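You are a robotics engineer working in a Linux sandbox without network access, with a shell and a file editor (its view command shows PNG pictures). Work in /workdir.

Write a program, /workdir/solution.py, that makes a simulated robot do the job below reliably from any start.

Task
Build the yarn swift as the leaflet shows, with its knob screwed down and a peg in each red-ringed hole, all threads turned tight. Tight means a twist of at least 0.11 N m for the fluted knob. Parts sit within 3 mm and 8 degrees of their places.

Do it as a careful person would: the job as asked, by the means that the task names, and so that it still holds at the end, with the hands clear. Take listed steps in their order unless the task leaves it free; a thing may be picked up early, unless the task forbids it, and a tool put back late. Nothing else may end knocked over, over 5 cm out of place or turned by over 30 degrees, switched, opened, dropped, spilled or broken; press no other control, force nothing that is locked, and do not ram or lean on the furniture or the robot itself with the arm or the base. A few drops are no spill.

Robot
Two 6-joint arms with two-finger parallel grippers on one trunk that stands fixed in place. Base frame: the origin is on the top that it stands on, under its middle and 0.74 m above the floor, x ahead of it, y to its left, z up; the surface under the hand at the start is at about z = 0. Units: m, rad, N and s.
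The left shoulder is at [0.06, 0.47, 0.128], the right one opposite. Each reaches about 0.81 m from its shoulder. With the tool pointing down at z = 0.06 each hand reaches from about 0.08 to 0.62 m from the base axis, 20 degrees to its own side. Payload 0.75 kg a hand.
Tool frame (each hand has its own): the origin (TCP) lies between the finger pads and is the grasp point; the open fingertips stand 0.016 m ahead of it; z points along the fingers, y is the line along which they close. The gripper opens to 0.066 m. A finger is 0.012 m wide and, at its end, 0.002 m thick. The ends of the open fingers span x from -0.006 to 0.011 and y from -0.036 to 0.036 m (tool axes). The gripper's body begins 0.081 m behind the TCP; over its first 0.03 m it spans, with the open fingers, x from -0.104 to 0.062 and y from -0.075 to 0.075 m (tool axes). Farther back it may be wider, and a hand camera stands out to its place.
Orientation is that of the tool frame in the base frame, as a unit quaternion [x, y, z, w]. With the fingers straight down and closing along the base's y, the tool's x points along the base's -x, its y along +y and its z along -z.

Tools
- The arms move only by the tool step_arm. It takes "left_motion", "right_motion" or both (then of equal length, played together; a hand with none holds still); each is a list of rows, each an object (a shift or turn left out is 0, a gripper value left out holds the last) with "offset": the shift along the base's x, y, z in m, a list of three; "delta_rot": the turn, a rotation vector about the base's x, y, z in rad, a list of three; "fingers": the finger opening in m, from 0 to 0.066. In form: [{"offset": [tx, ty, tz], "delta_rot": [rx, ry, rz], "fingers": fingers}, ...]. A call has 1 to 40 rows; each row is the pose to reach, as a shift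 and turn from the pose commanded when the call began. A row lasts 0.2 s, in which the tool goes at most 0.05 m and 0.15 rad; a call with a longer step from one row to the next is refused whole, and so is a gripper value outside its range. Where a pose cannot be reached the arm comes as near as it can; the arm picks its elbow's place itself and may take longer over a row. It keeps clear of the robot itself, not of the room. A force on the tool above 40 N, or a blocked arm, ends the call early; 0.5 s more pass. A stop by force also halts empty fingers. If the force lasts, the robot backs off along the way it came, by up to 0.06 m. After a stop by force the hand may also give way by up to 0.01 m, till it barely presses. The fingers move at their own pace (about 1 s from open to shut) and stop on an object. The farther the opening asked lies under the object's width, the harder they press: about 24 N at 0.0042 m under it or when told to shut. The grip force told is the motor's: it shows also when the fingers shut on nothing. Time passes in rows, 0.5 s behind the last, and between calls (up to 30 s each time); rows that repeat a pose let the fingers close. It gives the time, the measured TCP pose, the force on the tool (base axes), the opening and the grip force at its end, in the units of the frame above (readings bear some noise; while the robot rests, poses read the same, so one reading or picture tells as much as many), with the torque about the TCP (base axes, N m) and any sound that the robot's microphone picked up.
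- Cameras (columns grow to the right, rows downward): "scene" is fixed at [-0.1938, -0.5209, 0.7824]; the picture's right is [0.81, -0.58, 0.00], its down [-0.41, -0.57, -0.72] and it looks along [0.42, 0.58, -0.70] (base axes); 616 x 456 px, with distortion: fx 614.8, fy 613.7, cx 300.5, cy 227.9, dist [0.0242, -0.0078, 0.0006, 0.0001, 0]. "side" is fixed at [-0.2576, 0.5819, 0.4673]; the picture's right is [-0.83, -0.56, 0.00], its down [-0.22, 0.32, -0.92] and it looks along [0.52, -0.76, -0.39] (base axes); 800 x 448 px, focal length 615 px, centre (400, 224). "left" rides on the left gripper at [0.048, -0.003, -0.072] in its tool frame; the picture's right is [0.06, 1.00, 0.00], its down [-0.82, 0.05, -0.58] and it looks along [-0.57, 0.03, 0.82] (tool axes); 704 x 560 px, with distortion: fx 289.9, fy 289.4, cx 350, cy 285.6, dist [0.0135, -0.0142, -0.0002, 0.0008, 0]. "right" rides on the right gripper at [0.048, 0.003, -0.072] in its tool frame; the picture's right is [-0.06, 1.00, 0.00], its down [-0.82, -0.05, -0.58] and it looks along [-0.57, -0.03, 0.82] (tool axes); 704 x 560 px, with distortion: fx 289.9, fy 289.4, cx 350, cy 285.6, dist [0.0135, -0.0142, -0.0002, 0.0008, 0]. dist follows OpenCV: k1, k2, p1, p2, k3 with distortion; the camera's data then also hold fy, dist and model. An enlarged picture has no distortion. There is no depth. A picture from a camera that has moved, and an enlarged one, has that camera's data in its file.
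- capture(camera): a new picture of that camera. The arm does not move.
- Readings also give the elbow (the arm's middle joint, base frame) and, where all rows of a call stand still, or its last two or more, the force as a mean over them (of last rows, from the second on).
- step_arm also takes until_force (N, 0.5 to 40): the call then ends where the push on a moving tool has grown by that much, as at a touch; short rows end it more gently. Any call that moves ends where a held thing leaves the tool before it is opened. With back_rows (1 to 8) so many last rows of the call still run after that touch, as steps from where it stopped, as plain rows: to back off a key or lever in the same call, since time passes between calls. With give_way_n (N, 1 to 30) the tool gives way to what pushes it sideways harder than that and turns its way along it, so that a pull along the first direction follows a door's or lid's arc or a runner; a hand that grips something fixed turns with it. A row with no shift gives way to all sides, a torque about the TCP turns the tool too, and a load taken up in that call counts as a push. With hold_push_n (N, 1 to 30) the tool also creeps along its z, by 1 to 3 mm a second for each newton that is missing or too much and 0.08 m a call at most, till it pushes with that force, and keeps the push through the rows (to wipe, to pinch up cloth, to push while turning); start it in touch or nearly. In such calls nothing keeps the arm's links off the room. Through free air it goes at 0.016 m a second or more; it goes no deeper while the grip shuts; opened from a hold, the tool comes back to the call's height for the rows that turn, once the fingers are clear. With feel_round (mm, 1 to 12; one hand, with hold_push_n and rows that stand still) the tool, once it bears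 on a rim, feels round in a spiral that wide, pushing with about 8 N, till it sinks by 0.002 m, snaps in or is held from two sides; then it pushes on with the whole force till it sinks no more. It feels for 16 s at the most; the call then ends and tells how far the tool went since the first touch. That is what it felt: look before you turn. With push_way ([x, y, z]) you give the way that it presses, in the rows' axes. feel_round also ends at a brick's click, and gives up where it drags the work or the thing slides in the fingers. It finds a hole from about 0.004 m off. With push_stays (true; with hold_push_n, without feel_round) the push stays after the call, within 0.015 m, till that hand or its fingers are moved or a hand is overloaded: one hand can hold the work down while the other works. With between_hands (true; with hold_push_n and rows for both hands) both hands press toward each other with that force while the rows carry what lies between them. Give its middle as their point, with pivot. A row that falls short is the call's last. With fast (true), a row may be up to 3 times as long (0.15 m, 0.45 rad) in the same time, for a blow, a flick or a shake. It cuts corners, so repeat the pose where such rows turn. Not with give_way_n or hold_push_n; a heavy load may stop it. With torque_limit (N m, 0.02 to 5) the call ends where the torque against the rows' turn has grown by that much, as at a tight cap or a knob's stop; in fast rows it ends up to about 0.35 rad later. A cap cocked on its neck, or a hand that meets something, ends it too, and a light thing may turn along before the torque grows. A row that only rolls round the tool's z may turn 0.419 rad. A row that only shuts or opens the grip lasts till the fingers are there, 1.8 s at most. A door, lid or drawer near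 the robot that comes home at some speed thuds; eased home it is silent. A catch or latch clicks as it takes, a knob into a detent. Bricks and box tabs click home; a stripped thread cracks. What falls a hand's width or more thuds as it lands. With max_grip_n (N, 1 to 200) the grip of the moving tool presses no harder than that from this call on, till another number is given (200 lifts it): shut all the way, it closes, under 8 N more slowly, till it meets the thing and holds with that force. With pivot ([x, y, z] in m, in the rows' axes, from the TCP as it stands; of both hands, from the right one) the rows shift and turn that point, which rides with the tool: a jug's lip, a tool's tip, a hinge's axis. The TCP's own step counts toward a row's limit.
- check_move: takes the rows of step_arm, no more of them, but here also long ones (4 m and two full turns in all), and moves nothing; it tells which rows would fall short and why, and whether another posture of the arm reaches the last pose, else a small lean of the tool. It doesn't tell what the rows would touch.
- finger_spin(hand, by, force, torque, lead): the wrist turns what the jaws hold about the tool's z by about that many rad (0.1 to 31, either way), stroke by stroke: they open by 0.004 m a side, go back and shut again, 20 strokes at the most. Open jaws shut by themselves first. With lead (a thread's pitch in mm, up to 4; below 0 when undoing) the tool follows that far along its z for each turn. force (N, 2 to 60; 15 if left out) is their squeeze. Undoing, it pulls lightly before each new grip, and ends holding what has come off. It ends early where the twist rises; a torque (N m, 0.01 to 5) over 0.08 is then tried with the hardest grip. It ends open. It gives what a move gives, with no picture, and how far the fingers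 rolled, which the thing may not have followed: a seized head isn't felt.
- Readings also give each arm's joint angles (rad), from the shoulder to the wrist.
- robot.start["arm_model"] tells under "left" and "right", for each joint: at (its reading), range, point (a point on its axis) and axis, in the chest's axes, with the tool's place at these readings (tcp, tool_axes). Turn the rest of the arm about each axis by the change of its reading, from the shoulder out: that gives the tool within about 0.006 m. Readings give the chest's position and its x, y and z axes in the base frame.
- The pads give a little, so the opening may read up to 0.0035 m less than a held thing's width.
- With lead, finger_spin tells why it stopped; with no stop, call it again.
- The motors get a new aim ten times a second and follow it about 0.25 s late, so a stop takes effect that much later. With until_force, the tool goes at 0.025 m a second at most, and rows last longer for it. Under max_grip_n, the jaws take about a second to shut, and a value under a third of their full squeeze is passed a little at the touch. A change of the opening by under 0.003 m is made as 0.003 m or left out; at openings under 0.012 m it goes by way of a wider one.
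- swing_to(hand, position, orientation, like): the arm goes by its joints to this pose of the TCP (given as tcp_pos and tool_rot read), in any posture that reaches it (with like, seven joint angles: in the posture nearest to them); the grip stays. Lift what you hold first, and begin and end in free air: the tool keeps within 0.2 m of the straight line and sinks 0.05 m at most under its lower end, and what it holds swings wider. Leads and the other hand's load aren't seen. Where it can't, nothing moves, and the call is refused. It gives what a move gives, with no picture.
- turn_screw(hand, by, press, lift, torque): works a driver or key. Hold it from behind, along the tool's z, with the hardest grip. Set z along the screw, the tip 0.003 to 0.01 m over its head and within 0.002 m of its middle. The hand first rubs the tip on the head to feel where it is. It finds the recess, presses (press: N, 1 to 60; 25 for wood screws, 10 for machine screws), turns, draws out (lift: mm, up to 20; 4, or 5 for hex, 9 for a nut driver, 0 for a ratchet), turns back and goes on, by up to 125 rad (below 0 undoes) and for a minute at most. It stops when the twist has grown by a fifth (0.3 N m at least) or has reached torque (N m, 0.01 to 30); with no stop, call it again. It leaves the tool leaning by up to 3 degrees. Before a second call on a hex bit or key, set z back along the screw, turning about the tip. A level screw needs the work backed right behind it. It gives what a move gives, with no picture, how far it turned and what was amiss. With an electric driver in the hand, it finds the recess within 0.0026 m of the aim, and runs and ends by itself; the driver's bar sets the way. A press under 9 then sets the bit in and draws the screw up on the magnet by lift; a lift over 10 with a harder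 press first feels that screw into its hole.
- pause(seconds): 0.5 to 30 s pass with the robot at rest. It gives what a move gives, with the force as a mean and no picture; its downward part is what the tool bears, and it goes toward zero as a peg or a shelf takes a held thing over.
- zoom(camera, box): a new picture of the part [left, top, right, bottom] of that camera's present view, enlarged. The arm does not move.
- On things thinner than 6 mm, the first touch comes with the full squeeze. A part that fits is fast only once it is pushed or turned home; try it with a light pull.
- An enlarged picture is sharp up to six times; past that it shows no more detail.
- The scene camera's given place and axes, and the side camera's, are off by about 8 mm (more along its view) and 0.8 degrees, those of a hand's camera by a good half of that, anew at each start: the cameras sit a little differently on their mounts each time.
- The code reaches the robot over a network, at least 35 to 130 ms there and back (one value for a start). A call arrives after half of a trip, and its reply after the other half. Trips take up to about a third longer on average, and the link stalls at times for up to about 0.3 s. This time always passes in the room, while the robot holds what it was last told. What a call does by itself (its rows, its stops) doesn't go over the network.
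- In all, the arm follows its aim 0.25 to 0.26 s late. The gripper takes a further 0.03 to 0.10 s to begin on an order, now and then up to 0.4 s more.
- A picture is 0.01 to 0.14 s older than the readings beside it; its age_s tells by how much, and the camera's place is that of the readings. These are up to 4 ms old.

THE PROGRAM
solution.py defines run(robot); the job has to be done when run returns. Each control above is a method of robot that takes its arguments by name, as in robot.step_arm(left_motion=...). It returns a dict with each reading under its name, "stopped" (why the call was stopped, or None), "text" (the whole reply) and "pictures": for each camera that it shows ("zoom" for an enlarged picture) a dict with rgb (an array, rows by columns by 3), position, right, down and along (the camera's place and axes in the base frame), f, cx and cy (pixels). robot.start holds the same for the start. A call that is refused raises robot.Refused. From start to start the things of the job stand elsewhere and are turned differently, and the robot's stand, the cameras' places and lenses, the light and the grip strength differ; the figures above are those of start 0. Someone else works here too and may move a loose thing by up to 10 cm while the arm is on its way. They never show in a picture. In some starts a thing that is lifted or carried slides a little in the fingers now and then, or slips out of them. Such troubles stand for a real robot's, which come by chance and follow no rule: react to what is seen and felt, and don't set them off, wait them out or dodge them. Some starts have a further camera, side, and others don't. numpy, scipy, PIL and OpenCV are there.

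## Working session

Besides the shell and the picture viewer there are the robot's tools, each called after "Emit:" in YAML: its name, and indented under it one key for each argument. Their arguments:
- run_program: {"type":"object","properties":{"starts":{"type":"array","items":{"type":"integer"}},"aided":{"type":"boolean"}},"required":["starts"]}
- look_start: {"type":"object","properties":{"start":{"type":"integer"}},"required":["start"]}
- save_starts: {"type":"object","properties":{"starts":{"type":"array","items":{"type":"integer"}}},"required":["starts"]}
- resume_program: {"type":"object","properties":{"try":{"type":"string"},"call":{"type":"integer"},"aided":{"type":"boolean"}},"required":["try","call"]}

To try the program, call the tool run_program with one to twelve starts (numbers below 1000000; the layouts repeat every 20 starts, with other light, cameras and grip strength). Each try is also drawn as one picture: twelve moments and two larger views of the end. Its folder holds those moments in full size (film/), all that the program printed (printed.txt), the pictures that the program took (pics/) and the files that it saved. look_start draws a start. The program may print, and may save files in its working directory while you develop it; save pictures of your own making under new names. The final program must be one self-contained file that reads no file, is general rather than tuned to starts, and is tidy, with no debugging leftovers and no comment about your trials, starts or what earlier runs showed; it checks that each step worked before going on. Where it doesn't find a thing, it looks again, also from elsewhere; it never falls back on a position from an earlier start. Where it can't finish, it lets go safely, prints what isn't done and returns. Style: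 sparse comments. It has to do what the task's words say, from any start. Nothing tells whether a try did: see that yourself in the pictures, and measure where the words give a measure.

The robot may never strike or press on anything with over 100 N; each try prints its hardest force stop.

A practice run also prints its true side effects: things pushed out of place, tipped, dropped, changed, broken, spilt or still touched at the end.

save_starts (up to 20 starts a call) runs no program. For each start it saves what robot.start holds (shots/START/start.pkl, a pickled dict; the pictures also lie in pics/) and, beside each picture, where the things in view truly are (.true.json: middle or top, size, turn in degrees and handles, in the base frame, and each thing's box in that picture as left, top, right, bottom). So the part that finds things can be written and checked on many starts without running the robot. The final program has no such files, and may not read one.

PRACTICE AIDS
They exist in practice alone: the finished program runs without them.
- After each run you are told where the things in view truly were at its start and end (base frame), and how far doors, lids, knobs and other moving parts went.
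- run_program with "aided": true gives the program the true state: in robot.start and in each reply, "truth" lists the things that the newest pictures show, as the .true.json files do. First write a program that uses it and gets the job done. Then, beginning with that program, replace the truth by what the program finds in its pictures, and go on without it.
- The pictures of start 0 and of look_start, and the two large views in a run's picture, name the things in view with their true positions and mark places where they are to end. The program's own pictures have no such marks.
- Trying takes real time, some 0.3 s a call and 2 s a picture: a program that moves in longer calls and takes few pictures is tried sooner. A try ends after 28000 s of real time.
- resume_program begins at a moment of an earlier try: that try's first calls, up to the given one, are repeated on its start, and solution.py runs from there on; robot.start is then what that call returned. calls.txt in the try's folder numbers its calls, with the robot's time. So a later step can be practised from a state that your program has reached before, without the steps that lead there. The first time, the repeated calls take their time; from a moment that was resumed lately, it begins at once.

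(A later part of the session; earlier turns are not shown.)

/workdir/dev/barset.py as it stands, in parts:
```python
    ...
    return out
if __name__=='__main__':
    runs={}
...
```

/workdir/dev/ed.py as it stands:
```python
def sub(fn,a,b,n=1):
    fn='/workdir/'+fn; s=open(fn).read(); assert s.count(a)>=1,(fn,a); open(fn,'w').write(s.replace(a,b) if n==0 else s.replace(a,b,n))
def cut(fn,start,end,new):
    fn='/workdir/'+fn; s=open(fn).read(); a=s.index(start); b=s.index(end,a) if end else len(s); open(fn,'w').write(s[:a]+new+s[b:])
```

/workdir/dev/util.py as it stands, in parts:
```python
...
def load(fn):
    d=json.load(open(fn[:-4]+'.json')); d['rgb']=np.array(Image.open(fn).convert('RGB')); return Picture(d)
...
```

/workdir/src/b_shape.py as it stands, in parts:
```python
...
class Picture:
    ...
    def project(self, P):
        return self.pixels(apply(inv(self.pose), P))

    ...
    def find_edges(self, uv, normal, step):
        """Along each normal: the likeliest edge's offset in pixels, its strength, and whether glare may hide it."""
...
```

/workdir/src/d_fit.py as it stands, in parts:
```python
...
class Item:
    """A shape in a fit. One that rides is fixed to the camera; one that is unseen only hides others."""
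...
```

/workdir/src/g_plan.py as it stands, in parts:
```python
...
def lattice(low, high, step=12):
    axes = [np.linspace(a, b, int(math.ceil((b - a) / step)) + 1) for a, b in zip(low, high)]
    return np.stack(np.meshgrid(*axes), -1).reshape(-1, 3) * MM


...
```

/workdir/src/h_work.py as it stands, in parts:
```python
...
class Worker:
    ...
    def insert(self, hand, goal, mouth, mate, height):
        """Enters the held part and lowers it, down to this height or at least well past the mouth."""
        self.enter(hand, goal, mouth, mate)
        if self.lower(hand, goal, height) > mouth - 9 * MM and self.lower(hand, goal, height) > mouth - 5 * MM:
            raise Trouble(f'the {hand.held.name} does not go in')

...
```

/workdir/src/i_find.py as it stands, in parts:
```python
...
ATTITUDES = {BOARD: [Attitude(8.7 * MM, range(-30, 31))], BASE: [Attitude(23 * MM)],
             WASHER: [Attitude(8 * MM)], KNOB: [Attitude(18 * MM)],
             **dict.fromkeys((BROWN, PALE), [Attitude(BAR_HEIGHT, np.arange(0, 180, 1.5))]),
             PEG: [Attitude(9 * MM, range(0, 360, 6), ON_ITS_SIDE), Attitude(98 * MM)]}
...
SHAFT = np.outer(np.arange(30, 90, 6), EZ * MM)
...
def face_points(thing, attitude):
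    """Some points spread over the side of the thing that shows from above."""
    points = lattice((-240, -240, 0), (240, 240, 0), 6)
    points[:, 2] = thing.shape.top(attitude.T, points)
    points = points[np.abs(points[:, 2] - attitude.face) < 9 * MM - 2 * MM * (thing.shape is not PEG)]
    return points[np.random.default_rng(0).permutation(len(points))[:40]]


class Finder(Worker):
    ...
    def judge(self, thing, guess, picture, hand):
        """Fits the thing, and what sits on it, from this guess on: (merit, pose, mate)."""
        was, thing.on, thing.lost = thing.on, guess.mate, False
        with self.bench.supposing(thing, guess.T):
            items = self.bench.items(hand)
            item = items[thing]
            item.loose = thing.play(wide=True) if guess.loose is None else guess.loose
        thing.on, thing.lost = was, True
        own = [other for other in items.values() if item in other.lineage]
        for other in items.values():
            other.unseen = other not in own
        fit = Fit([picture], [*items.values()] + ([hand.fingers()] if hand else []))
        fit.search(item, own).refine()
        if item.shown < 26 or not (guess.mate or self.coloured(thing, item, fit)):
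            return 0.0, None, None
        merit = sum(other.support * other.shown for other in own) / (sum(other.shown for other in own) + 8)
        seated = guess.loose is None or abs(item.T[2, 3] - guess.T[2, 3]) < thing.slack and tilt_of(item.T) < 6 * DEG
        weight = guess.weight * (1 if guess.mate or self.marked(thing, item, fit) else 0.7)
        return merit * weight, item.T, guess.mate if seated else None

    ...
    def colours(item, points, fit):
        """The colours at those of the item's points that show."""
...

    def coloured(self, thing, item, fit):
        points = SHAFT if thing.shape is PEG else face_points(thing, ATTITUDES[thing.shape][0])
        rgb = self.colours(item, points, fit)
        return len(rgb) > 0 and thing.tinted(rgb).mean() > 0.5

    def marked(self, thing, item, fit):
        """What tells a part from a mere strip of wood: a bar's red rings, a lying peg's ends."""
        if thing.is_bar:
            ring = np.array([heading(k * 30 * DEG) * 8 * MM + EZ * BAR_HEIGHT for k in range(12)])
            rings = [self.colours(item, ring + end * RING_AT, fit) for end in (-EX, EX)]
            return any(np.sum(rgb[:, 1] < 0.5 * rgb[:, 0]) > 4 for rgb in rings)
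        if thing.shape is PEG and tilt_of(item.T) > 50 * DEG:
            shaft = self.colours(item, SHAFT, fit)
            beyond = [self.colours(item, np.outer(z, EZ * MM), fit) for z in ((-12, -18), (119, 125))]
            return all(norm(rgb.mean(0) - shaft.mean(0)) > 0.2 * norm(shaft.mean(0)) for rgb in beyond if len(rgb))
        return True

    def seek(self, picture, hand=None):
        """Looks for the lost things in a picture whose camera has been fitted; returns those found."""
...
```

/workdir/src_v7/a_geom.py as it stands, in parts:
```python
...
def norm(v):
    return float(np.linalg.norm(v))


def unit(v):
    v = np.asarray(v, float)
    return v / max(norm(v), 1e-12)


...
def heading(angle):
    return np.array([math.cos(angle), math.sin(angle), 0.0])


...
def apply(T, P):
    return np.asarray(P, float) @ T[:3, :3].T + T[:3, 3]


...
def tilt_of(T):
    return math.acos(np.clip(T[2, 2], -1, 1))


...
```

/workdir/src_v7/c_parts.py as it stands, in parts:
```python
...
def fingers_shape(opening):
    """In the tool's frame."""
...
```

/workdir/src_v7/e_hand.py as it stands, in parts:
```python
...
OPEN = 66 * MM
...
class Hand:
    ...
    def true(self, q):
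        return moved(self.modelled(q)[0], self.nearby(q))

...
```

```bash
cd /workdir/dev; cat > barstat.py <<'EOF'
from harness import *
SH={'board':BOARD,'base':BASE,'brown bar':BROWN,'pale bar':PALE,'washer':WASHER,'knob':KNOB,'peg':PEG}
D=pickle.load(open('barset.pkl','rb')); rows=[]
FACE=np.array([(x,y,16) for x in range(-170,171,10) for y in (-8,8) if abs(x)>18 and not 80<abs(x)<166])*MM
for n,f,cam,its,ex in D:
    pic=load(f); pic.pose=cam
    items=[Item(SH[a],T) for a,T,_,_ in its]; fit=Fit([pic],items+[Item(fingers_shape(OPEN),T,unseen=True) for T in ex])
    for (a,T,sup,shown),item in zip(its,items):
        if sup>0.55 and shown>25 and a!='board':
            class t: shape=item.shape
            P=SHAFT if a=='peg' else face_points(t,ATTITUDES[item.shape][0])
            rgb=Finder.colours(item,P,fit)
            r=dict(n=n,f=f,name=a,sup=sup,shown=shown,rgb=rgb,T=T,cam=cam)
            if 'bar' in a:
                r['face']=Finder.colours(item,FACE,fit)
                ring=np.array([heading(k*30*DEG)*8*MM+EZ*BAR_HEIGHT for k in range(12)])
                r['rings']=[Finder.colours(item,ring+e*RING_AT,fit) for e in (-EX,EX)]
                ev=[]
                for x in (-13.6,13.6):
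                    P=np.array([(x,y,15.8) for y in np.linspace(-10,10,7)])*MM
                    if len(Finder.colours(item,P,fit))==7:
                        uv=pic.project(apply(T,P)); t_=unit(uv[-1]-uv[0]); o,s,g=pic.find_edges(uv,np.tile([-t_[1],t_[0]],(7,1)),1)
                        ev.append(np.median(s*(np.abs(o)<2)))
                r['notch']=ev
            rows.append(r)
pickle.dump(rows,open('/tmp/rows.pkl','wb'))
EOF
python barstat.py; cat > /tmp/an.py <<'EOF'
import pickle,numpy as np
np.set_printoptions(precision=2,suppress=True,linewidth=200)
rows=pickle.load(open('/tmp/rows.pkl','rb'))
Q=[0,1,3,10,50,90,97,99,100]
TINT={'base':((0.5,0.92),(0.55,1.0)),'washer':((0.55,1.0),(0.1,0.6)),'brown bar':((0.45,0.745),(0.5,0.92)),'pale bar':((0.7,1.03),(0.6,0.98)),'knob':((0.5,0.9),(0.6,0.97)),'peg':((0.62,1.08),(0.55,1.1))}
def tinted(rgb,t):
    t=np.array(t); r=(rgb[...,1:]+1)/(rgb[...,:2]+1); return np.all((r>t[:,0])&(r<t[:,1]),-1)
for kind in ('zoom','hand'):
  for name in TINT:
    R=[r for r in rows if r['name']==name and ('zoom' in r['f'])==(kind=='zoom') and len(r['rgb'])]
    sh=np.array([tinted(r['rgb'],TINT[name]).mean() for r in R])
    print(kind,name,len(R),'rejected',(sh<=0.5).sum(),[(r['n'],round(s,2)) for r,s in zip(R,sh) if s<=0.5][:14])
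    if 'bar' in name:
        other='pale bar' if name[0]=='b' else 'brown bar'
        print('   passes as other',sum(tinted(r['rgb'],TINT[other]).mean()>0.5 for r in R))
        F=[r for r in R if len(r['face'])>3]
        for q in (10,50): print('   G/R q%d'%q,np.percentile([np.percentile(r['face'][:,1]/r['face'][:,0],q) for r in F],Q))
        print('   B/R q10',np.percentile([np.percentile(r['face'][:,2]/r['face'][:,0],10) for r in F],Q))
        N=[max(r['notch']) for r in R if len(r['notch'])==2]; print('   notch',len(N),np.percentile(N,Q))
        M=[any(np.sum(c[:,1]<0.5*c[:,0])>4 for c in r['rings']) for r in R if any(len(c)>8 for c in r['rings'])]; print('   marked',len(M),np.mean(M))
EOF
python /tmp/an.py
```

```text
zoom base 191 rejected 1 [(168, np.float64(0.32))]
zoom washer 116 rejected 9 [(87, np.float64(0.05)), (89, np.float64(0.0)), (111, np.float64(0.38)), (136, np.float64(0.05)), (126, np.float64(0.48)), (128, np.float64(0.29)), (151, np.float64(0.05)), (165, np.float64(0.1)), (204, np.float64(0.29))]
zoom brown bar 172 rejected 17 [(81, np.float64(0.02)), (87, np.float64(0.0)), (89, np.float64(0.05)), (105, np.float64(0.35)), (122, np.float64(0.45)), (127, np.float64(0.02)), (129, np.float64(0.08)), (131, np.float64(0.42)), (134, np.float64(0.48)), (164, np.float64(0.5)), (149, np.float64(0.02)), (162, np.float64(0.02)), (165, np.float64(0.35)), (168, np.float64(0.05))]
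   passes as other 20
   G/R q10 [0.51 0.53 0.54 0.55 0.59 0.7  0.77 0.83 0.89]
   G/R q50 [0.52 0.55 0.56 0.58 0.61 0.73 0.79 0.88 0.96]
   B/R q10 [0.29 0.3  0.31 0.33 0.39 0.57 0.7  0.76 0.86]
   notch 169 [0.69 0.72 0.76 0.81 0.87 0.92 0.93 0.94 0.94]
   marked 172 0.8430232558139535
zoom pale bar 188 rejected 0 []
   passes as other 3
   G/R q10 [0.72 0.73 0.74 0.76 0.79 0.83 0.87 0.91 0.95]
   G/R q50 [0.73 0.75 0.76 0.78 0.81 0.86 0.91 0.96 1.03]
   B/R q10 [0.5  0.52 0.53 0.56 0.61 0.7  0.74 0.79 0.83]
   notch 181 [0.   0.   0.   0.   0.13 0.23 0.3  0.48 0.8 ]
   marked 187 0.6898395721925134
zoom knob 181 rejected 1 [(168, np.float64(0.19))]
zoom peg 716 rejected 0 []
hand base 468 rejected 1 [(224, np.float64(0.5))]
hand washer 268 rejected 0 []
hand brown bar 201 rejected 2 [(224, np.float64(0.05)), (224, np.float64(0.0))]
   passes as other 5
   G/R q10 [0.53 0.54 0.54 0.56 0.59 0.63 0.65 0.66 0.74]
   G/R q50 [0.55 0.55 0.56 0.57 0.61 0.66 0.67 0.69 0.82]
   B/R q10 [0.3  0.31 0.32 0.34 0.39 0.45 0.47 0.48 0.55]
   notch 111 [0.81 0.81 0.82 0.85 0.89 0.91 0.91 0.92 0.92]
   marked 149 0.7651006711409396
hand pale bar 458 rejected 2 [(60, np.float64(0.48)), (168, np.float64(0.5))]
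   passes as other 3
   G/R q10 [0.72 0.74 0.74 0.76 0.79 0.83 0.86 0.88 1.  ]
   G/R q50 [0.73 0.75 0.76 0.77 0.81 0.86 0.9  0.96 1.  ]
   B/R q10 [0.51 0.53 0.53 0.56 0.61 0.66 0.7  0.74 0.96]
   notch 282 [0.   0.06 0.07 0.08 0.13 0.18 0.21 0.25 0.31]
   marked 423 0.8203309692671394
hand knob 259 rejected 0 []
hand peg 711 rejected 0 []
```

```bash
cat > /tmp/an2.py <<'EOF'
import pickle,numpy as np
np.set_printoptions(precision=2,suppress=True,linewidth=200)
rows=pickle.load(open('/tmp/rows.pkl','rb'))
Q=[0,1,3,10,25,50,90,100]
red=lambda c:(c[:,0]+c[:,2]-2*c[:,1])/(c.sum(1)+1)
for kind in ('zoom','hand'):
  for name in ('brown bar','pale bar'):
    R=[r for r in rows if r['name']==name and ('zoom' in r['f'])==(kind=='zoom') and len(r['rgb']) and any(len(c)>8 for c in r['rings'])]
    v=np.array([max(np.sort(red(c))[-5] for c in r['rings'] if len(c)>4)-np.median(red(r['rgb'])) for r in R])
    print(kind,name,len(R),np.percentile(v,Q),[(r['n'],r['f'][-13:-4]) for r,x in zip(R,v) if x<0.04][:8])
    print('  face spread',np.percentile([np.percentile(red(r['face']),60)-np.median(red(r['rgb'])) for r in R if len(r['face'])>4],Q))
    c=np.array([np.median((r['rgb'][:,1:]+1)/(r['rgb'][:,:2]+1),0) for r in R]); print('  G/R',np.percentile(c[:,0],Q),'B/G',np.percentile(c[:,1],Q))
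EOF
python /tmp/an2.py
```

```text
zoom brown bar 172 [-0.02  0.    0.06  0.12  0.2   0.26  0.31  0.36] [(81, '/003_zoom'), (87, '/003_zoom'), (144, '/003_zoom'), (127, '/003_zoom'), (149, '/003_zoom')]
  face spread [-0.01 -0.01 -0.01 -0.   -0.    0.    0.01  0.04]
  G/R [0.53 0.56 0.56 0.58 0.59 0.62 0.73 0.94] B/G [0.59 0.61 0.62 0.64 0.67 0.69 0.84 0.98]
zoom pale bar 187 [0.05 0.11 0.12 0.16 0.19 0.23 0.33 0.4 ] []
  face spread [-0.   -0.   -0.   -0.   -0.    0.    0.    0.01]
  G/R [0.73 0.74 0.75 0.77 0.79 0.8  0.86 0.99] B/G [0.72 0.72 0.73 0.75 0.77 0.79 0.84 0.97]
hand brown bar 149 [-0.03  0.02  0.05  0.11  0.16  0.32  0.36  0.38] [(99, '/011_left'), (139, '/011_left')]
  face spread [-0.   -0.   -0.   -0.    0.    0.    0.01  0.02]
  G/R [0.55 0.56 0.57 0.58 0.6  0.62 0.67 0.83] B/G [0.6  0.62 0.63 0.64 0.66 0.7  0.76 0.85]
hand pale bar 423 [0.08 0.11 0.14 0.19 0.23 0.31 0.36 0.42] []
  face spread [-0.02 -0.01 -0.   -0.   -0.    0.    0.    0.02]
  G/R [0.73 0.75 0.76 0.77 0.79 0.81 0.85 1.  ] B/G [0.71 0.73 0.73 0.75 0.77 0.79 0.84 0.98]
```

```bash
cd /workdir; cat > dev/seekbench.py <<'EOF'
"""seekbench.py srcdir: seeks the loose parts in the stored pictures."""
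import sys,pickle,json,multiprocessing; sys.path[:0]=[sys.argv[1]]
from j_job import *
import f_bench
from PIL import Image
def load(fn):
    d=json.load(open(fn[:-4]+'.json')); d['rgb']=np.array(Image.open(fn).convert('RGB')); return Picture(d)
f_bench.Hand=lambda *a:None
def one(rec):
    n,f,cam,its,ex=rec; B=Finder(None); b=B.bench; pic=load(f); pic.pose=cam
    order=[t for t in b.things]
    for t,(a,T,sup,shown) in zip(order,its): assert t.name==a; t.T=T; t.lost=False
    loose=[b.brown,b.pale,b.washer,b.knob]; true={t:(t.T,its[order.index(t)][3]) for t in loose}
    for t in loose: t.lost=True; t.T=None
    class H:
        held=None
        def fingers(s): return Item(fingers_shape(OPEN),ex[0],rides=True,unseen=True)
    B.seek(pic,H() if ex else None)
    return [(n,f[-13:-4],bool(ex),t.name,true[t][1],None if t.lost else round(norm((t.T-true[t][0])[:2,3])*1e3)) for t in loose]
if __name__=='__main__':
    D=pickle.load(open('/workdir/dev/barset.pkl','rb'))
    with multiprocessing.Pool(2) as p: R=sum(p.map(one,D,8),[])
    for hand in (False,True):
        for name in ('brown bar','pale bar','washer','knob'):
            r=[x for x in R if x[2]==hand and x[3]==name]; vis=[x for x in r if x[4]>(100 if 'bar' in name else 30)]
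            wrong=[(x[0],x[1],x[5]) for x in r if x[5] is not None and x[5]>20]
            print('hand' if hand else 'zoom',name,'in view',len(vis),'found',sum(x[5] is not None and x[5]<=20 for x in vis),'wrong',len(wrong),wrong[:6])
EOF
cp -r src /tmp/src_old; cat > /tmp/e6.py <<'EOF'
import sys; sys.path.insert(0,'/workdir/dev')
from ed import *
cut('src/i_find.py',"    def coloured(self","        if thing.shape is PEG and tilt_of(item.T) > 50",'''    def notched(self, bar, fit):
        """Whether a bar shows a notch from above; None if its middle is out of sight."""
        picture, strengths = fit.pictures[0], []
        for x in (-13.6, 13.6):
            edge = lattice((x, -10, 15.8), (x, 10, 15.8), 3.5)
            if len(self.colours(bar, edge, fit)) < len(edge):
                return None
            uv = picture.project(apply(bar.T, edge))
            du, dv = unit(uv[-1] - uv[0])
            offset, strength, _ = picture.find_edges(uv, np.tile([-dv, du], (len(uv), 1)), 1)
            strengths.append(np.median(strength * (np.abs(offset) < 2)))
        return max(strengths) > 0.55

    def face(self, thing, item, fit):
        points = SHAFT if thing.shape is PEG else face_points(thing, ATTITUDES[thing.shape][0])
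        return self.colours(item, points, fit)

    def resembles(self, thing, item, fit):
        """Judged by colour; but glare pales the brown bar, so the notch tells the bars apart wherever it shows."""
        brown, pale, rgb = self.bench.brown, self.bench.pale, self.face(thing, item, fit)
        notched = self.notched(item, fit) if thing.is_bar else None
        if notched is None:
            return thing.tinted(rgb).sum() > len(rgb) / 2
        return notched == (thing is brown) and (brown.tinted(rgb) | pale.tinted(rgb)).sum() > len(rgb) / 2

    def marked(self, thing, item, fit):
        """What tells a part from a mere strip of wood: a bar's red rings and its middle, a lying peg's ends."""
        if thing.is_bar:
            redness = lambda rgb: rgb @ [1, -2, 1] / (rgb.sum(1) + 1)
            red = max(np.median(redness(self.face(thing, item, fit))), 0) + 0.06
            ring = np.array([heading(k * 30 * DEG) * 8 * MM + EZ * BAR_HEIGHT for k in range(12)])
            rings = [self.colours(item, ring + end * RING_AT, fit) for end in (-EX, EX)]
            return any(np.sum(redness(rgb) > red) > 4 for rgb in rings) and self.notched(item, fit) is not None
''')
sub('src/i_find.py',"self.coloured(","self.resembles(",0)
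sub('src/i_find.py',"shaft = self.colours(item, SHAFT, fit)","shaft = self.face(thing, item, fit)")
EOF
python /tmp/e6.py; export OMP_NUM_THREADS=1 OPENBLAS_NUM_THREADS=1; time python dev/seekbench.py /workdir/src
```

```text
Still running in the background as job /tmp/bash_jobs.1000/6639da371b81 (pid 10164).
```

```bash
cat /tmp/bash_jobs.1000/6639da371b81/stdout /tmp/bash_jobs.1000/6639da371b81/stderr | tail -20
```

```text
zoom brown bar in view 193 found 177 wrong 1 [(175, '/003_zoom', 21)]
zoom pale bar in view 193 found 180 wrong 0 []
zoom washer in view 52 found 45 wrong 0 []
zoom knob in view 159 found 144 wrong 2 [(64, '/002_zoom', 130), (168, '/003_zoom', 61)]
hand brown bar in view 149 found 103 wrong 0 []
hand pale bar in view 423 found 337 wrong 0 []
hand washer in view 217 found 216 wrong 0 []
hand knob in view 253 found 240 wrong 1 [(79, '/009_left', 343)]

real	23m19.687s
user	45m32.044s
sys	0m20.521s
```

Emit:
run_program:
  starts: [224,225,226,227,228,229,230,231,232,233,236,244]

```text
start 224: the program ran to its end; ended at 1013 s after 440 calls; force stops 0; side effects: none; picture: runs/046_start224/film.png
truly, at the start (base frame, m): swift base middle [0.325, 0.074, 0.044], turned -88.0 degrees; thick bearing washer middle [0.255, 0.188, 0.013], turned 165.0 degrees; brown swift arm middle [0.236, -0.251, 0.008], turned 175.0 degrees; pale swift arm middle [0.242, -0.056, 0.017], turned -3.0 degrees; skein peg middle [0.292, -0.171, 0.063], turned -90.0 degrees; skein peg middle [0.291, 0.289, 0.063], turned -90.0 degrees; skein peg middle [0.202, -0.172, 0.063], turned -90.0 degrees; skein peg middle [0.201, 0.288, 0.063], turned -90.0 degrees; fluted knob middle [0.244, -0.132, 0.02], turned 98.0 degrees; swift leaflet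 middle [0.53, 0.05, 0.133], turned -90.0 degrees; green felt board middle [0.257, 0.059, 0.013], turned -90.0 degrees
truly, at the end (base frame, m): swift base middle [0.291, 0.077, 0.044], turned -86.0 degrees; thick bearing washer middle [0.291, 0.077, 0.047], turned -10.0 degrees; brown swift arm middle [0.291, 0.078, 0.059], turned 29.0 degrees; pale swift arm middle [0.292, 0.078, 0.059], turned -61.0 degrees; skein peg middle [0.353, -0.031, 0.105], turned -73.0 degrees; skein peg middle [0.232, 0.188, 0.105], turned -119.0 degrees; skein peg middle [0.182, 0.017, 0.105], turned -76.0 degrees; skein peg middle [0.401, 0.138, 0.105], turned -62.0 degrees; fluted knob middle [0.291, 0.077, 0.079], turned 133.0 degrees
{bro F0.54 [230, -241, 0]} {kno F0.54 [246, -251, 13]} {kno r0.56 [236, -123, 9]} draw [-40.   0.   0.]
washer l c4 t0 @33: ![the washer is not where it was L10] {was F0.71 [202, 252, 9]} {bro F0.51 [243, -245, 0]}
washer l c6 t10 @45: 33 25 10 6 1 r0 r0
brown r c7 t0 @73: 13 7 3 -1
brown r c9 t20 @97: 26 24 19 17 r-0 r-0
pale l c3 t10 @127: 17 11 8 r-0 r0
knob r c2 t20 @157: ![the knob is not where it was L58] {kno r0.42 [249, -128, 9]} {kno F0.37 [150, -4, 57]} {kno F0.31 [312, 122, 61]} {kno r0.57 [249, -128, 9]}
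knob r c2 t20 @173: ![the knob is not where it was L62] {kno r0.55 [248, -127, 9]}
knob r c2 t20 @191: 16 3 -0
knob l c4 t0 @210: grip [0.4 0.3] 0 9 k7.8 k6.8 k6.2 k4.8 k4.0 k3.1 ~3 ~4 ~3 ~3 ~2 k1.9 ~18 ~18 ~16 ~22
peg r c0 t10 @312: 11 5 1 r0 r0
peg r c0 t10 @338: 11 6 1 r0 r0
peg l c0 t0 @366: 12 5 3 r-1 r-0
peg l c0 t0 @402: 11 5 2 0 r-1 r0 inspect 
left: 0 calls 441

start 225: the program ran to its end; ended at 718 s after 348 calls; force stops 0; side effects: none; picture: runs/046_start225/film.png
truly, at the start (base frame, m): swift base middle [0.35, 0.05, 0.044], turned -90.0 degrees; thick bearing washer middle [0.394, 0.221, 0.013], turned 37.0 degrees; brown swift arm middle [0.248, 0.244, 0.017], turned -89.0 degrees; pale swift arm middle [0.475, 0.05, 0.017], turned -90.0 degrees; skein peg middle [0.395, -0.18, 0.063], turned -90.0 degrees; skein peg middle [0.395, 0.28, 0.063], turned -90.0 degrees; skein peg middle [0.305, -0.18, 0.063], turned -90.0 degrees; skein peg middle [0.305, 0.28, 0.063], turned -90.0 degrees; fluted knob middle [0.378, -0.118, 0.02], turned -70.0 degrees; green felt board middle [0.36, 0.05, 0.013], turned -90.0 degrees; swift leaflet middle [0.63, 0.05, 0.133], turned -90.0 degrees
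truly, at the end (base frame, m): swift base middle [0.349, 0.051, 0.044], turned -90.0 degrees; thick bearing washer middle [0.35, 0.051, 0.047], turned -37.0 degrees; brown swift arm middle [0.349, 0.05, 0.059], turned -105.0 degrees; pale swift arm middle [0.35, 0.05, 0.059], turned -16.0 degrees; skein peg middle [0.316, -0.071, 0.105], turned -61.0 degrees; skein peg middle [0.382, 0.171, 0.105], turned -106.0 degrees; skein peg middle [0.23, 0.083, 0.105], turned -61.0 degrees; skein peg middle [0.471, 0.017, 0.105], turned -105.0 degrees; fluted knob middle [0.349, 0.051, 0.079], turned -68.0 degrees
washer l c5 t10 @14: 33 21 8 3 2 r0 r0
brown l c3 t0 @46: 26 21 16 r-0 r-0
pale l c2 t10 @72: 16 12 8 r-1 r-0
knob r c2 t10 @98: 16 3 0
knob l c5 t0 @119: grip [1.7 0.1] 0 9 k8.3 k7.7 k6.8 k6.1 k4.8 k3.6 k2.2 ~15 ~18 ~17 ~15 ~19 ~40
peg l c1 t30 @216: 13 7 2 2 r-0 r0
peg r c1 t20 @246: 14 9 5 5 2 2 r0 r0
peg r c0 t0 @292: 12 9 5 0 r-1 r-0
peg l c0 t0 @319: 11 7 1 r-0 r0 inspect 
left: 0 calls 349

start 226: the program ran to its end; ended at 906 s after 471 calls; force stops 0; side effects: none; picture: runs/046_start226/film.png
truly, at the start (base frame, m): swift base middle [0.3, 0.05, 0.044], turned -90.0 degrees; thick bearing washer middle [0.349, 0.221, 0.013], turned 142.0 degrees; brown swift arm middle [0.144, 0.007, 0.017], turned -70.0 degrees; pale swift arm middle [0.425, 0.05, 0.017], turned -90.0 degrees; skein peg middle [0.345, -0.18, 0.063], turned -90.0 degrees; skein peg middle [0.345, 0.28, 0.063], turned -90.0 degrees; skein peg middle [0.255, -0.18, 0.063], turned -90.0 degrees; skein peg middle [0.255, 0.28, 0.063], turned -90.0 degrees; fluted knob middle [0.374, -0.079, 0.02], turned 12.0 degrees; green felt board middle [0.31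, 0.05, 0.013], turned -90.0 degrees; swift leaflet middle [0.581, 0.047, 0.133], turned -90.0 degrees
truly, at the end (base frame, m): swift base middle [0.3, 0.051, 0.044], turned -90.0 degrees; thick bearing washer middle [0.301, 0.05, 0.047], turned -21.0 degrees; brown swift arm middle [0.3, 0.051, 0.059], turned -102.0 degrees; pale swift arm middle [0.3, 0.051, 0.059], turned -11.0 degrees; skein peg middle [0.176, 0.076, 0.103], turned -59.0 degrees; skein peg middle [0.326, 0.174, 0.105], turned -103.0 degrees; skein peg middle [0.274, -0.072, 0.105], turned -90.0 degrees; skein peg middle [0.422, 0.026, 0.107], turned -88.0 degrees; fluted knob middle [0.3, 0.051, 0.079], turned 83.0 degrees
washer l c5 t10 @21: 33 25 9 4 1 r0 r0
brown l c3 t0 @54: 25 19 17 r-0 r-0
pale l c1 t10 @83: 16 12 8 r-0 r-0
knob r c1 t0 @110: 14 10 6 1 0
knob l c4 t0 @134: grip [ 0.6 -0. ] 1 9 k8.1 k7.2 k6.0 k4.8 k4.0 k2.8 k1.9 ~18 ~18 ~18 ~15 ~30
peg l c1 t20 @233: 13 13 11 10 9 ![the peg does not go in L73] 12 12 13 13 13 12 13 13 13 13 13 13 13 8 2 0 r-0 r0
peg l c1 t20 @376: 12 7 3 0 r-1 r-1
peg r c1 t20 @402: 13 10 4 2 1 r1 r1
peg r c0 t0 @441: 11 6 1 r0 r-0 inspect 
left: 0 calls 472

start 227: the program ran to its end; ended at 804 s after 375 calls; force stops 0; side effects: none; picture: runs/046_start227/film.png
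truly, at the start (base frame, m): swift base middle [0.35, 0.05, 0.044], turned -90.0 degrees; thick bearing washer middle [0.368, 0.216, 0.013], turned -143.0 degrees; brown swift arm middle [0.219, -0.117, 0.017], turned 89.0 degrees; pale swift arm middle [0.474, -0.093, 0.017], turned -95.0 degrees; skein peg middle [0.395, -0.18, 0.063], turned -90.0 degrees; skein peg middle [0.395, 0.28, 0.063], turned -90.0 degrees; skein peg middle [0.305, -0.18, 0.063], turned -90.0 degrees; skein peg middle [0.305, 0.28, 0.063], turned -90.0 degrees; fluted knob middle [0.407, -0.075, 0.02], turned 100.0 degrees; green felt board middle [0.36, 0.05, 0.013], turned -90.0 degrees; swift leaflet middle [0.63, 0.05, 0.133], turned -90.0 degrees
truly, at the end (base frame, m): swift base middle [0.348, 0.052, 0.044], turned -92.0 degrees; thick bearing washer middle [0.348, 0.053, 0.047], turned -143.0 degrees; brown swift arm middle [0.348, 0.052, 0.059], turned -124.0 degrees; pale swift arm middle [0.348, 0.052, 0.059], turned -33.0 degrees; skein peg middle [0.278, -0.052, 0.105], turned -75.0 degrees; skein peg middle [0.244, 0.119, 0.107], turned -119.0 degrees; skein peg middle [0.453, -0.017, 0.103], turned -90.0 degrees; skein peg middle [0.418, 0.155, 0.105], turned -89.0 degrees; fluted knob middle [0.348, 0.052, 0.079], turned 88.0 degrees
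washer l c4 t0 @17: 33 20 8 4 0 r-0 r-0
brown l c7 t20 @48: 26 20 17 r0 r0
pale r c5 t10 @79: 19 19 17 11 8 r-0 r0 TURN30
knob r c1 t0 @135: 16 4 0
knob l c3 t0 @155: grip [-0.   0.2] 0 9 k8.7 k7.7 k6.7 k5.6 k4.5 k3.6 k2.7 k1.7 ~11 ~10 ~16 ~10 ~16 ~22
peg r c1 t30 @259: 11 5 1 r0 r0
peg l c0 t0 @289: 11 6 1 r-0 r0
peg l c0 t0 @314: 13 10 5 2 2 r2 r1
peg r c0 t0 @342: 10 6 2 -1 r-0 r-0 inspect 
left: 0 calls 376

start 228: the program ran to its end; ended at 710 s after 341 calls; force stops 0; side effects: none; picture: runs/046_start228/film.png
truly, at the start (base frame, m): swift base middle [0.246, 0.028, 0.044], turned 104.0 degrees; thick bearing washer middle [0.248, 0.26, 0.013], turned -105.0 degrees; brown swift arm middle [0.135, 0.05, 0.017], turned -90.0 degrees; pale swift arm middle [0.375, 0.05, 0.017], turned -90.0 degrees; skein peg middle [0.295, -0.18, 0.063], turned -90.0 degrees; skein peg middle [0.295, 0.28, 0.063], turned -90.0 degrees; skein peg middle [0.205, -0.18, 0.063], turned -90.0 degrees; skein peg middle [0.205, 0.28, 0.063], turned -90.0 degrees; fluted knob middle [0.25, -0.1, 0.02], turned -90.0 degrees; green felt board middle [0.26, 0.05, 0.013], turned -90.0 degrees; swift leaflet middle [0.53, 0.05, 0.133], turned -90.0 degrees
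truly, at the end (base frame, m): swift base middle [0.246, 0.027, 0.044], turned 103.0 degrees; thick bearing washer middle [0.247, 0.027, 0.047], turned 17.0 degrees; brown swift arm middle [0.246, 0.026, 0.059], turned -63.0 degrees; pale swift arm middle [0.246, 0.027, 0.059], turned 27.0 degrees; skein peg middle [0.134, -0.03, 0.103], turned -61.0 degrees; skein peg middle [0.357, 0.083, 0.107], turned -106.0 degrees; skein peg middle [0.304, -0.085, 0.105], turned -88.0 degrees; skein peg middle [0.189, 0.137, 0.105], turned -107.0 degrees; fluted knob middle [0.246, 0.027, 0.079], turned -55.0 degrees
washer l c7 t0 @18: 33 20 9 3 2 r-0 r-0
brown l c7 t0 @47: 25 20 17 r-0 r0
pale l c2 t10 @76: 16 11 6 r-1 r-0 TURN30
knob r c8 t0 @114: grip [-0.5 -0.1] 0 9 k8.1 k7.5 k6.3 k5.6 k4.4 k3.6 k2.6 ~18 ~16 ~16 ~18 ~14 ~18 ~16 ~38
peg r c0 t0 @220: 13 7 4 1 r-0 r0
peg l c0 t0 @250: 14 11 5 1 r-0 r0
peg r c0 t0 @287: 12 6 1 r-1 r-0
peg l c0 t0 @312: 11 6 0 r-1 r-0 inspect 
left: 0 calls 342

start 229: the program ran to its end; ended at 711 s after 341 calls; force stops 0; side effects: none; picture: runs/046_start229/film.png
truly, at the start (base frame, m): swift base middle [0.35, 0.05, 0.044], turned -90.0 degrees; thick bearing washer middle [0.41, 0.155, 0.013], turned -174.0 degrees; brown swift arm middle [0.204, -0.019, 0.017], turned 93.0 degrees; pale swift arm middle [0.475, 0.05, 0.017], turned -90.0 degrees; skein peg middle [0.395, -0.18, 0.063], turned -90.0 degrees; skein peg middle [0.395, 0.28, 0.063], turned -90.0 degrees; skein peg middle [0.305, -0.18, 0.063], turned -90.0 degrees; skein peg middle [0.305, 0.28, 0.063], turned -90.0 degrees; fluted knob middle [0.414, -0.079, 0.02], turned 161.0 degrees; green felt board middle [0.36, 0.05, 0.013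], turned -90.0 degrees; swift leaflet middle [0.635, 0.058, 0.133], turned -90.0 degrees
truly, at the end (base frame, m): swift base middle [0.35, 0.051, 0.044], turned -90.0 degrees; thick bearing washer middle [0.349, 0.051, 0.047], turned -159.0 degrees; brown swift arm middle [0.349, 0.051, 0.059], turned 89.0 degrees; pale swift arm middle [0.349, 0.051, 0.059], turned -1.0 degrees; skein peg middle [0.348, -0.074, 0.105], turned -90.0 degrees; skein peg middle [0.474, 0.049, 0.105], turned -104.0 degrees; skein peg middle [0.224, 0.053, 0.105], turned -61.0 degrees; skein peg middle [0.351, 0.176, 0.105], turned -90.0 degrees; fluted knob middle [0.35, 0.051, 0.079], turned -164.0 degrees
{bro F0.45 [205, -30, 9]}
washer l c4 t0 @16: 33 25 8 5 1 r0 r0
brown l c2 t0 @48: 25 20 16 r0 r0
pale l c2 t10 @71: 18 13 7 r-1 r-0
knob r c1 t0 @99: 16 5 0
knob l c5 t0 @121: <slid [-4, 0, 0] [0, -1, 0] L47> grip [-3.4  0.3] 2 9 k8.2 k7.5 k6.4 k5.2 k4.4 k3.1 k2.3 ~18 ~22
peg l c1 t20 @213: 14 12 7 3 0 r-0 r0
peg r c1 t10 @249: 12 6 2 2 r0 r0
peg l c0 t0 @283: 10 5 1 r-0 r0
peg r c0 t0 @310: 10 6 1 r0 r0 inspect 
left: 0 calls 342

start 230: the program ran to its end; ended at 790 s after 381 calls; force stops 0; side effects: none; picture: runs/046_start230/film.png
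truly, at the start (base frame, m): swift base middle [0.3, -0.05, 0.044], turned -90.0 degrees; thick bearing washer middle [0.351, 0.05, 0.013], turned 85.0 degrees; brown swift arm middle [0.132, -0.043, 0.014], turned -84.0 degrees; pale swift arm middle [0.425, -0.05, 0.017], turned -90.0 degrees; skein peg middle [0.345, -0.28, 0.063], turned -90.0 degrees; skein peg middle [0.345, 0.18, 0.063], turned -90.0 degrees; skein peg middle [0.255, -0.28, 0.063], turned -90.0 degrees; skein peg middle [0.255, 0.18, 0.063], turned -90.0 degrees; fluted knob middle [0.316, -0.172, 0.02], turned -80.0 degrees; door lever middle [0.722, 0.662, 0.281], turned to -0.0 degrees (shut 0.0, open 40.0); green felt board middle [0.31, -0.05, 0.013], turned -90.0 degrees
truly, at the end (base frame, m): swift base middle [0.3, -0.05, 0.044], turned -90.0 degrees; thick bearing washer middle [0.299, -0.05, 0.047], turned 115.0 degrees; brown swift arm middle [0.301, -0.05, 0.059], turned -108.0 degrees; pale swift arm middle [0.301, -0.05, 0.059], turned 161.0 degrees; skein peg middle [0.262, -0.169, 0.105], turned -61.0 degrees; skein peg middle [0.183, -0.01, 0.107], turned -134.0 degrees; skein peg middle [0.42, -0.091, 0.103], turned -92.0 degrees; skein peg middle [0.339, 0.069, 0.105], turned -92.0 degrees; fluted knob middle [0.3, -0.05, 0.079], turned -8.0 degrees
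truly, parts that move: door lever turns from 0 (shut) to 40 (open) degrees: -0 at the start, -0 to -0 on the way, -0 at the end
washer l c5 t20 @14: 34 23 11 6 1 r-0 r0
brown r c4 t0 @46: 25 21 17 r17 r0 r0
pale r c2 t10 @94: 18 12 8 r-1 r-0
knob r c5 t0 @129: grip [ 1.1 -0.1] 1 9 k8.2 k7.5 k6.8 k5.3 k4.1 k3.5 k2.3 ~17 ~20 ~17 ~14 ~18 ~20 ~31
peg r c0 t10 @240: 10 6 3 1 r1 r1
peg l c0 t0 @268: 14 11 6 3 1 r1 r0
peg r c0 t0 @309: 13 10 5 -0 r0 r0
peg l c0 t0 @341: 9 4 1 r-0 r0 inspect 
left: 0 calls 382

start 231: the program ran to its end; ended at 699 s after 347 calls; force stops 0; side effects: none; picture: runs/046_start231/film.png
truly, at the start (base frame, m): swift base middle [0.35, -0.05, 0.044], turned -90.0 degrees; thick bearing washer middle [0.409, 0.063, 0.013], turned 101.0 degrees; brown swift arm middle [0.249, 0.259, 0.015], turned 94.0 degrees; pale swift arm middle [0.475, -0.05, 0.017], turned -90.0 degrees; skein peg middle [0.395, -0.28, 0.063], turned -90.0 degrees; skein peg middle [0.395, 0.18, 0.063], turned -90.0 degrees; skein peg middle [0.305, -0.28, 0.063], turned -90.0 degrees; skein peg middle [0.305, 0.18, 0.063], turned -90.0 degrees; fluted knob middle [0.468, -0.263, 0.02], turned -67.0 degrees; green felt board middle [0.36, -0.05, 0.013], turned -90.0 degrees; swift leaflet middle [0.632, -0.067, 0.133], turned -90.0 degrees
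truly, at the end (base frame, m): swift base middle [0.35, -0.05, 0.044], turned -90.0 degrees; thick bearing washer middle [0.351, -0.05, 0.047], turned 84.0 degrees; brown swift arm middle [0.35, -0.051, 0.059], turned 107.0 degrees; pale swift arm middle [0.351, -0.05, 0.059], turned -163.0 degrees; skein peg middle [0.387, -0.171, 0.105], turned -75.0 degrees; skein peg middle [0.231, -0.087, 0.105], turned -116.0 degrees; skein peg middle [0.47, -0.014, 0.105], turned -86.0 degrees; skein peg middle [0.314, 0.069, 0.105], turned -105.0 degrees; fluted knob middle [0.35, -0.05, 0.079], turned -24.0 degrees
{kno F0.35 [465, 139, 20]} {kno F0.42 [365, -41, 41]} {kno F0.34 [470, 138, 20]} {kno F0.45 [365, -42, 41]} {kno l0.36 [451, -181, 21]}
washer l c5 t20 @17: 34 22 10 5 1 r-0 r-0
brown l c5 t10 @47: 26 24 20 16 r0 r0
pale r c2 t10 @78: 17 12 8 r-1 r-1
knob r c3 t0 @106: grip [0.8 0. ] 1 10 k8.0 k7.7 k6.3 k5.8 k4.3 k3.2 k2.5 ~16 ~15 ~13 ~20 ~19 ~17 ~21 ~46
peg r c1 t30 @200: 11 6 2 0 r-0 r-0
peg l c1 t20 @226: 9 5 0 r-0 r0
peg l c0 t0 @253: 13 12 12 12 13 13 10 6 0 r-1 r0
peg r c0 t0 @310: 13 9 4 1 r1 r0 inspect 
left: 0 calls 348

start 232: the program ran to its end; ended at 767 s after 363 calls; force stops 0; side effects: none; picture: runs/046_start232/film.png
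truly, at the start (base frame, m): swift base middle [0.367, 0.08, 0.044], turned 90.0 degrees; thick bearing washer middle [0.465, 0.276, 0.013], turned 17.0 degrees; brown swift arm middle [0.18, 0.18, 0.016], turned -69.0 degrees; pale swift arm middle [0.469, 0.052, 0.017], turned -89.0 degrees; skein peg middle [0.393, -0.179, 0.063], turned -89.0 degrees; skein peg middle [0.384, 0.28, 0.063], turned -89.0 degrees; skein peg middle [0.303, -0.181, 0.063], turned -89.0 degrees; skein peg middle [0.294, 0.279, 0.063], turned -89.0 degrees; fluted knob middle [0.411, -0.116, 0.02], turned 8.0 degrees; green felt board middle [0.354, 0.05, 0.013], turned -89.0 degrees; swift leaflet middle [0.63, 0.05, 0.133], turned -90.0 degrees
truly, at the end (base frame, m): swift base middle [0.366, 0.08, 0.044], turned 90.0 degrees; thick bearing washer middle [0.366, 0.08, 0.047], turned -8.0 degrees; brown swift arm middle [0.366, 0.081, 0.059], turned -104.0 degrees; pale swift arm middle [0.367, 0.081, 0.059], turned -14.0 degrees; skein peg middle [0.336, -0.041, 0.105], turned -59.0 degrees; skein peg middle [0.489, 0.051, 0.103], turned -103.0 degrees; skein peg middle [0.246, 0.11, 0.107], turned -59.0 degrees; skein peg middle [0.396, 0.202, 0.105], turned -90.0 degrees; fluted knob middle [0.366, 0.08, 0.079], turned 87.0 degrees
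{bro F0.50 [185, 177, 8]} {bro F0.37 [365, 321, 0]} {bro F0.55 [184, 176, 9]}
washer l c4 t0 @16: 33 21 10 4 2 r-0 r-0
brown l c7 t0 @45: 26 20 16 r-0 r-0
pale l c6 t20 @69: 17 12 9 r-1 r-0
knob r c2 t10 @94: 13 8 2 0
knob l c4 t0 @117: <slid [-4, 0, 0] [0, 0, 0] L48> grip [-4.7 -0. ] 0 16 4 0 ![the knob sits askew in the fingers L53]
knob l c3 t0 @143: grip [-0.9  0. ] 1 10 9 k8.3 k7.8 k6.4 k5.5 k4.3 k3.3 k2.3 ~17 ~23
peg l c1 t30 @233: 11 5 1 r-0 r0
peg r c1 t30 @259: 14 11 7 2 0 r1 r0
peg r c0 t10 @301: 11 8 3 -0 r-0 r-0
peg l c0 t0 @331: 12 8 4 -0 r-0 r0 inspect 
left: 0 calls 364

start 233: the program ran to its end; ended at 745 s after 359 calls; force stops 0; side effects: none; picture: runs/046_start233/film.png
truly, at the start (base frame, m): swift base middle [0.346, -0.023, 0.044], turned 8.0 degrees; thick bearing washer middle [0.412, 0.146, 0.013], turned -151.0 degrees; brown swift arm middle [0.235, 0.0, 0.017], turned -90.0 degrees; pale swift arm middle [0.475, 0.0, 0.017], turned -90.0 degrees; skein peg middle [0.395, -0.23, 0.063], turned -90.0 degrees; skein peg middle [0.395, 0.23, 0.063], turned -90.0 degrees; skein peg middle [0.305, -0.23, 0.063], turned -90.0 degrees; skein peg middle [0.305, 0.23, 0.063], turned -90.0 degrees; fluted knob middle [0.359, -0.145, 0.02], turned 158.0 degrees; green felt board middle [0.36, 0.0, 0.013], turned -90.0 degrees; swift leaflet middle [0.63, -0.02, 0.133], turned -90.0 degrees
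truly, at the end (base frame, m): swift base middle [0.345, -0.023, 0.044], turned 7.0 degrees; thick bearing washer middle [0.345, -0.022, 0.047], turned -129.0 degrees; brown swift arm middle [0.345, -0.023, 0.059], turned -49.0 degrees; pale swift arm middle [0.345, -0.023, 0.059], turned -140.0 degrees; skein peg middle [0.249, -0.104, 0.104], turned -75.0 degrees; skein peg middle [0.264, 0.072, 0.105], turned -119.0 degrees; skein peg middle [0.426, -0.118, 0.105], turned -89.0 degrees; skein peg middle [0.441, 0.057, 0.106], turned -91.0 degrees; fluted knob middle [0.345, -0.023, 0.079], turned 75.0 degrees
{pal F0.53 [471, -14, 9]}
washer l c5 t10 @14: 33 22 9 5 1 r0 r-0
brown r c8 t10 @43: 25 20 18 17 r1 r1
pale r c2 t20 @74: 19 16 11 8 r-1 r-0 TURN30
knob r c4 t0 @118: grip [0.9 0.1] 2 8 k8.4 k7.5 k6.6 k5.4 k4.6 k3.6 k2.5 ~9 ~8 ~15 ~15 ~14 ~16 ~15 ~22
peg l c1 t20 @215: 12 11 2 1 r-1 r0
peg r c0 t10 @245: 13 13 13 13 12 11 6 1 r-0 r-0
peg r c0 t0 @300: 11 6 2 1 r0 r-0
peg l c0 t0 @326: 11 6 1 r-1 r0 inspect 
left: 0 calls 360

start 236: the program ran to its end; ended at 734 s after 352 calls; force stops 0; side effects: none; picture: runs/046_start236/film.png
truly, at the start (base frame, m): swift base middle [0.361, -0.042, 0.044], turned -74.0 degrees; thick bearing washer middle [0.285, 0.082, 0.013], turned -122.0 degrees; brown swift arm middle [0.133, -0.104, 0.016], turned -73.0 degrees; pale swift arm middle [0.4, 0.269, 0.017], turned 91.0 degrees; skein peg middle [0.344, -0.178, 0.063], turned -89.0 degrees; skein peg middle [0.336, 0.282, 0.063], turned -89.0 degrees; skein peg middle [0.254, -0.179, 0.063], turned -89.0 degrees; skein peg middle [0.246, 0.281, 0.063], turned -89.0 degrees; fluted knob middle [0.421, -0.168, 0.02], turned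 -57.0 degrees; door lever middle [0.722, 0.761, 0.281], turned to -0.0 degrees (shut 0.0, open 40.0)
truly, at the end (base frame, m): swift base middle [0.336, -0.024, 0.044], turned -63.0 degrees; thick bearing washer middle [0.336, -0.023, 0.047], turned -140.0 degrees; brown swift arm middle [0.336, -0.025, 0.059], turned -137.0 degrees; pale swift arm middle [0.336, -0.025, 0.059], turned -46.0 degrees; skein peg middle [0.424, -0.115, 0.103], turned -90.0 degrees; skein peg middle [0.249, 0.065, 0.107], turned -120.0 degrees; skein peg middle [0.245, -0.11, 0.105], turned -90.0 degrees; skein peg middle [0.427, 0.061, 0.105], turned -90.0 degrees; fluted knob middle [0.336, -0.024, 0.079], turned -98.0 degrees
truly, parts that move: door lever turns from 0 (shut) to 40 (open) degrees: -0 at the start, -0 to -0 on the way, -0 at the end
draw [-20.  20.   0.]
washer l c4 t10 @37: 33 25 25 r-0 r-0
brown r c4 t0 @63: 25 19 16 r-0 r0
pale l c2 t10 @88: 17 13 7 r-0 r0 TURN15
knob r c6 t0 @126: grip [-0.5 -0.2] 1 9 k8.2 k7.2 k6.4 k5.4 k4.5 k3.4 k2.4 ~16 ~14 ~17 ~17 ~19 ~17 ~34
peg l c1 t20 @231: 13 10 4 1 r-0 r-0
peg r c0 t10 @265: 11 5 1 r0 r0
peg l c0 t0 @291: 12 10 5 1 r0 r0
peg r c0 t0 @319: 11 7 2 -0 r0 r0 inspect 
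left: 0 calls 353

start 244: the program ran to its end; ended at 951 s after 440 calls; force stops 0; side effects: none; picture: runs/046_start244/film.png
truly, at the start (base frame, m): swift base middle [0.325, 0.074, 0.044], turned -88.0 degrees; thick bearing washer middle [0.254, 0.188, 0.013], turned 165.0 degrees; brown swift arm middle [0.236, -0.251, 0.008], turned 175.0 degrees; pale swift arm middle [0.242, -0.056, 0.017], turned -3.0 degrees; skein peg middle [0.292, -0.171, 0.063], turned -90.0 degrees; skein peg middle [0.291, 0.289, 0.063], turned -90.0 degrees; skein peg middle [0.202, -0.171, 0.063], turned -90.0 degrees; skein peg middle [0.201, 0.289, 0.063], turned -90.0 degrees; fluted knob middle [0.244, -0.132, 0.02], turned 98.0 degrees; swift leaflet middle [0.53, 0.05, 0.133], turned -90.0 degrees; green felt board middle [0.257, 0.059, 0.013], turned -90.0 degrees
truly, at the end (base frame, m): swift base middle [0.291, 0.077, 0.044], turned -86.0 degrees; thick bearing washer middle [0.29, 0.076, 0.047], turned 148.0 degrees; brown swift arm middle [0.291, 0.077, 0.059], turned -149.0 degrees; pale swift arm middle [0.291, 0.077, 0.059], turned -58.0 degrees; skein peg middle [0.184, 0.012, 0.105], turned -58.0 degrees; skein peg middle [0.224, 0.182, 0.105], turned -121.0 degrees; skein peg middle [0.358, -0.029, 0.105], turned -92.0 degrees; skein peg middle [0.397, 0.142, 0.105], turned -91.0 degrees; fluted knob middle [0.291, 0.077, 0.079], turned -20.0 degrees
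{kno F0.36 [231, -200, 4]} {kno F0.30 [206, -48, 9]} {kno F0.48 [65, -230, 15]} {pal F0.56 [243, -44, 9]} {kno F0.40 [302, -80, 9]} {kno l0.30 [287, -39, 19]} {kno r0.43 [245, -122, 9]} {kno r0.59 [245, -121, 9]} {pal r0.50 [244, -51, 10]} {pal l0.71 [245, -52, 9]} draw [-40.   0.   0.]
washer l c4 t0 @48: 34 31 20 8 3 1 r-0 r-0
brown r c4 t0 @81: 15 2 -1
brown r c14 t20 @101: 26 24 18 17 r-0 r0 TURN-15
pale l c3 t10 @139: <slid [0, 0, 4] [0, -4, 0] L51> 16 11 9 r-1 r0
knob r c2 t20 @168: 15 3 -0
knob l c3 t0 @189: grip [ 1.3 -0.3] 1 9 k8.4 k7.3 k6.4 k5.3 k4.4 k3.3 k2.4 ~17 ~19 ~19 ~23
peg r c0 t10 @286: 10 5 2 1 ![the peg is not where it was left L92] {peg r0.73 [360, -23, 51]}
peg r c0 t10 @317: 13 13 13 13 9 7 6 3 1 r5 r0 r1
peg l c0 t0 @373: 11 7 4 2 0 r-0 r-0
peg l c0 t0 @405: 13 9 6 0 r-0 r-0 inspect 
left: 0 calls 441
```

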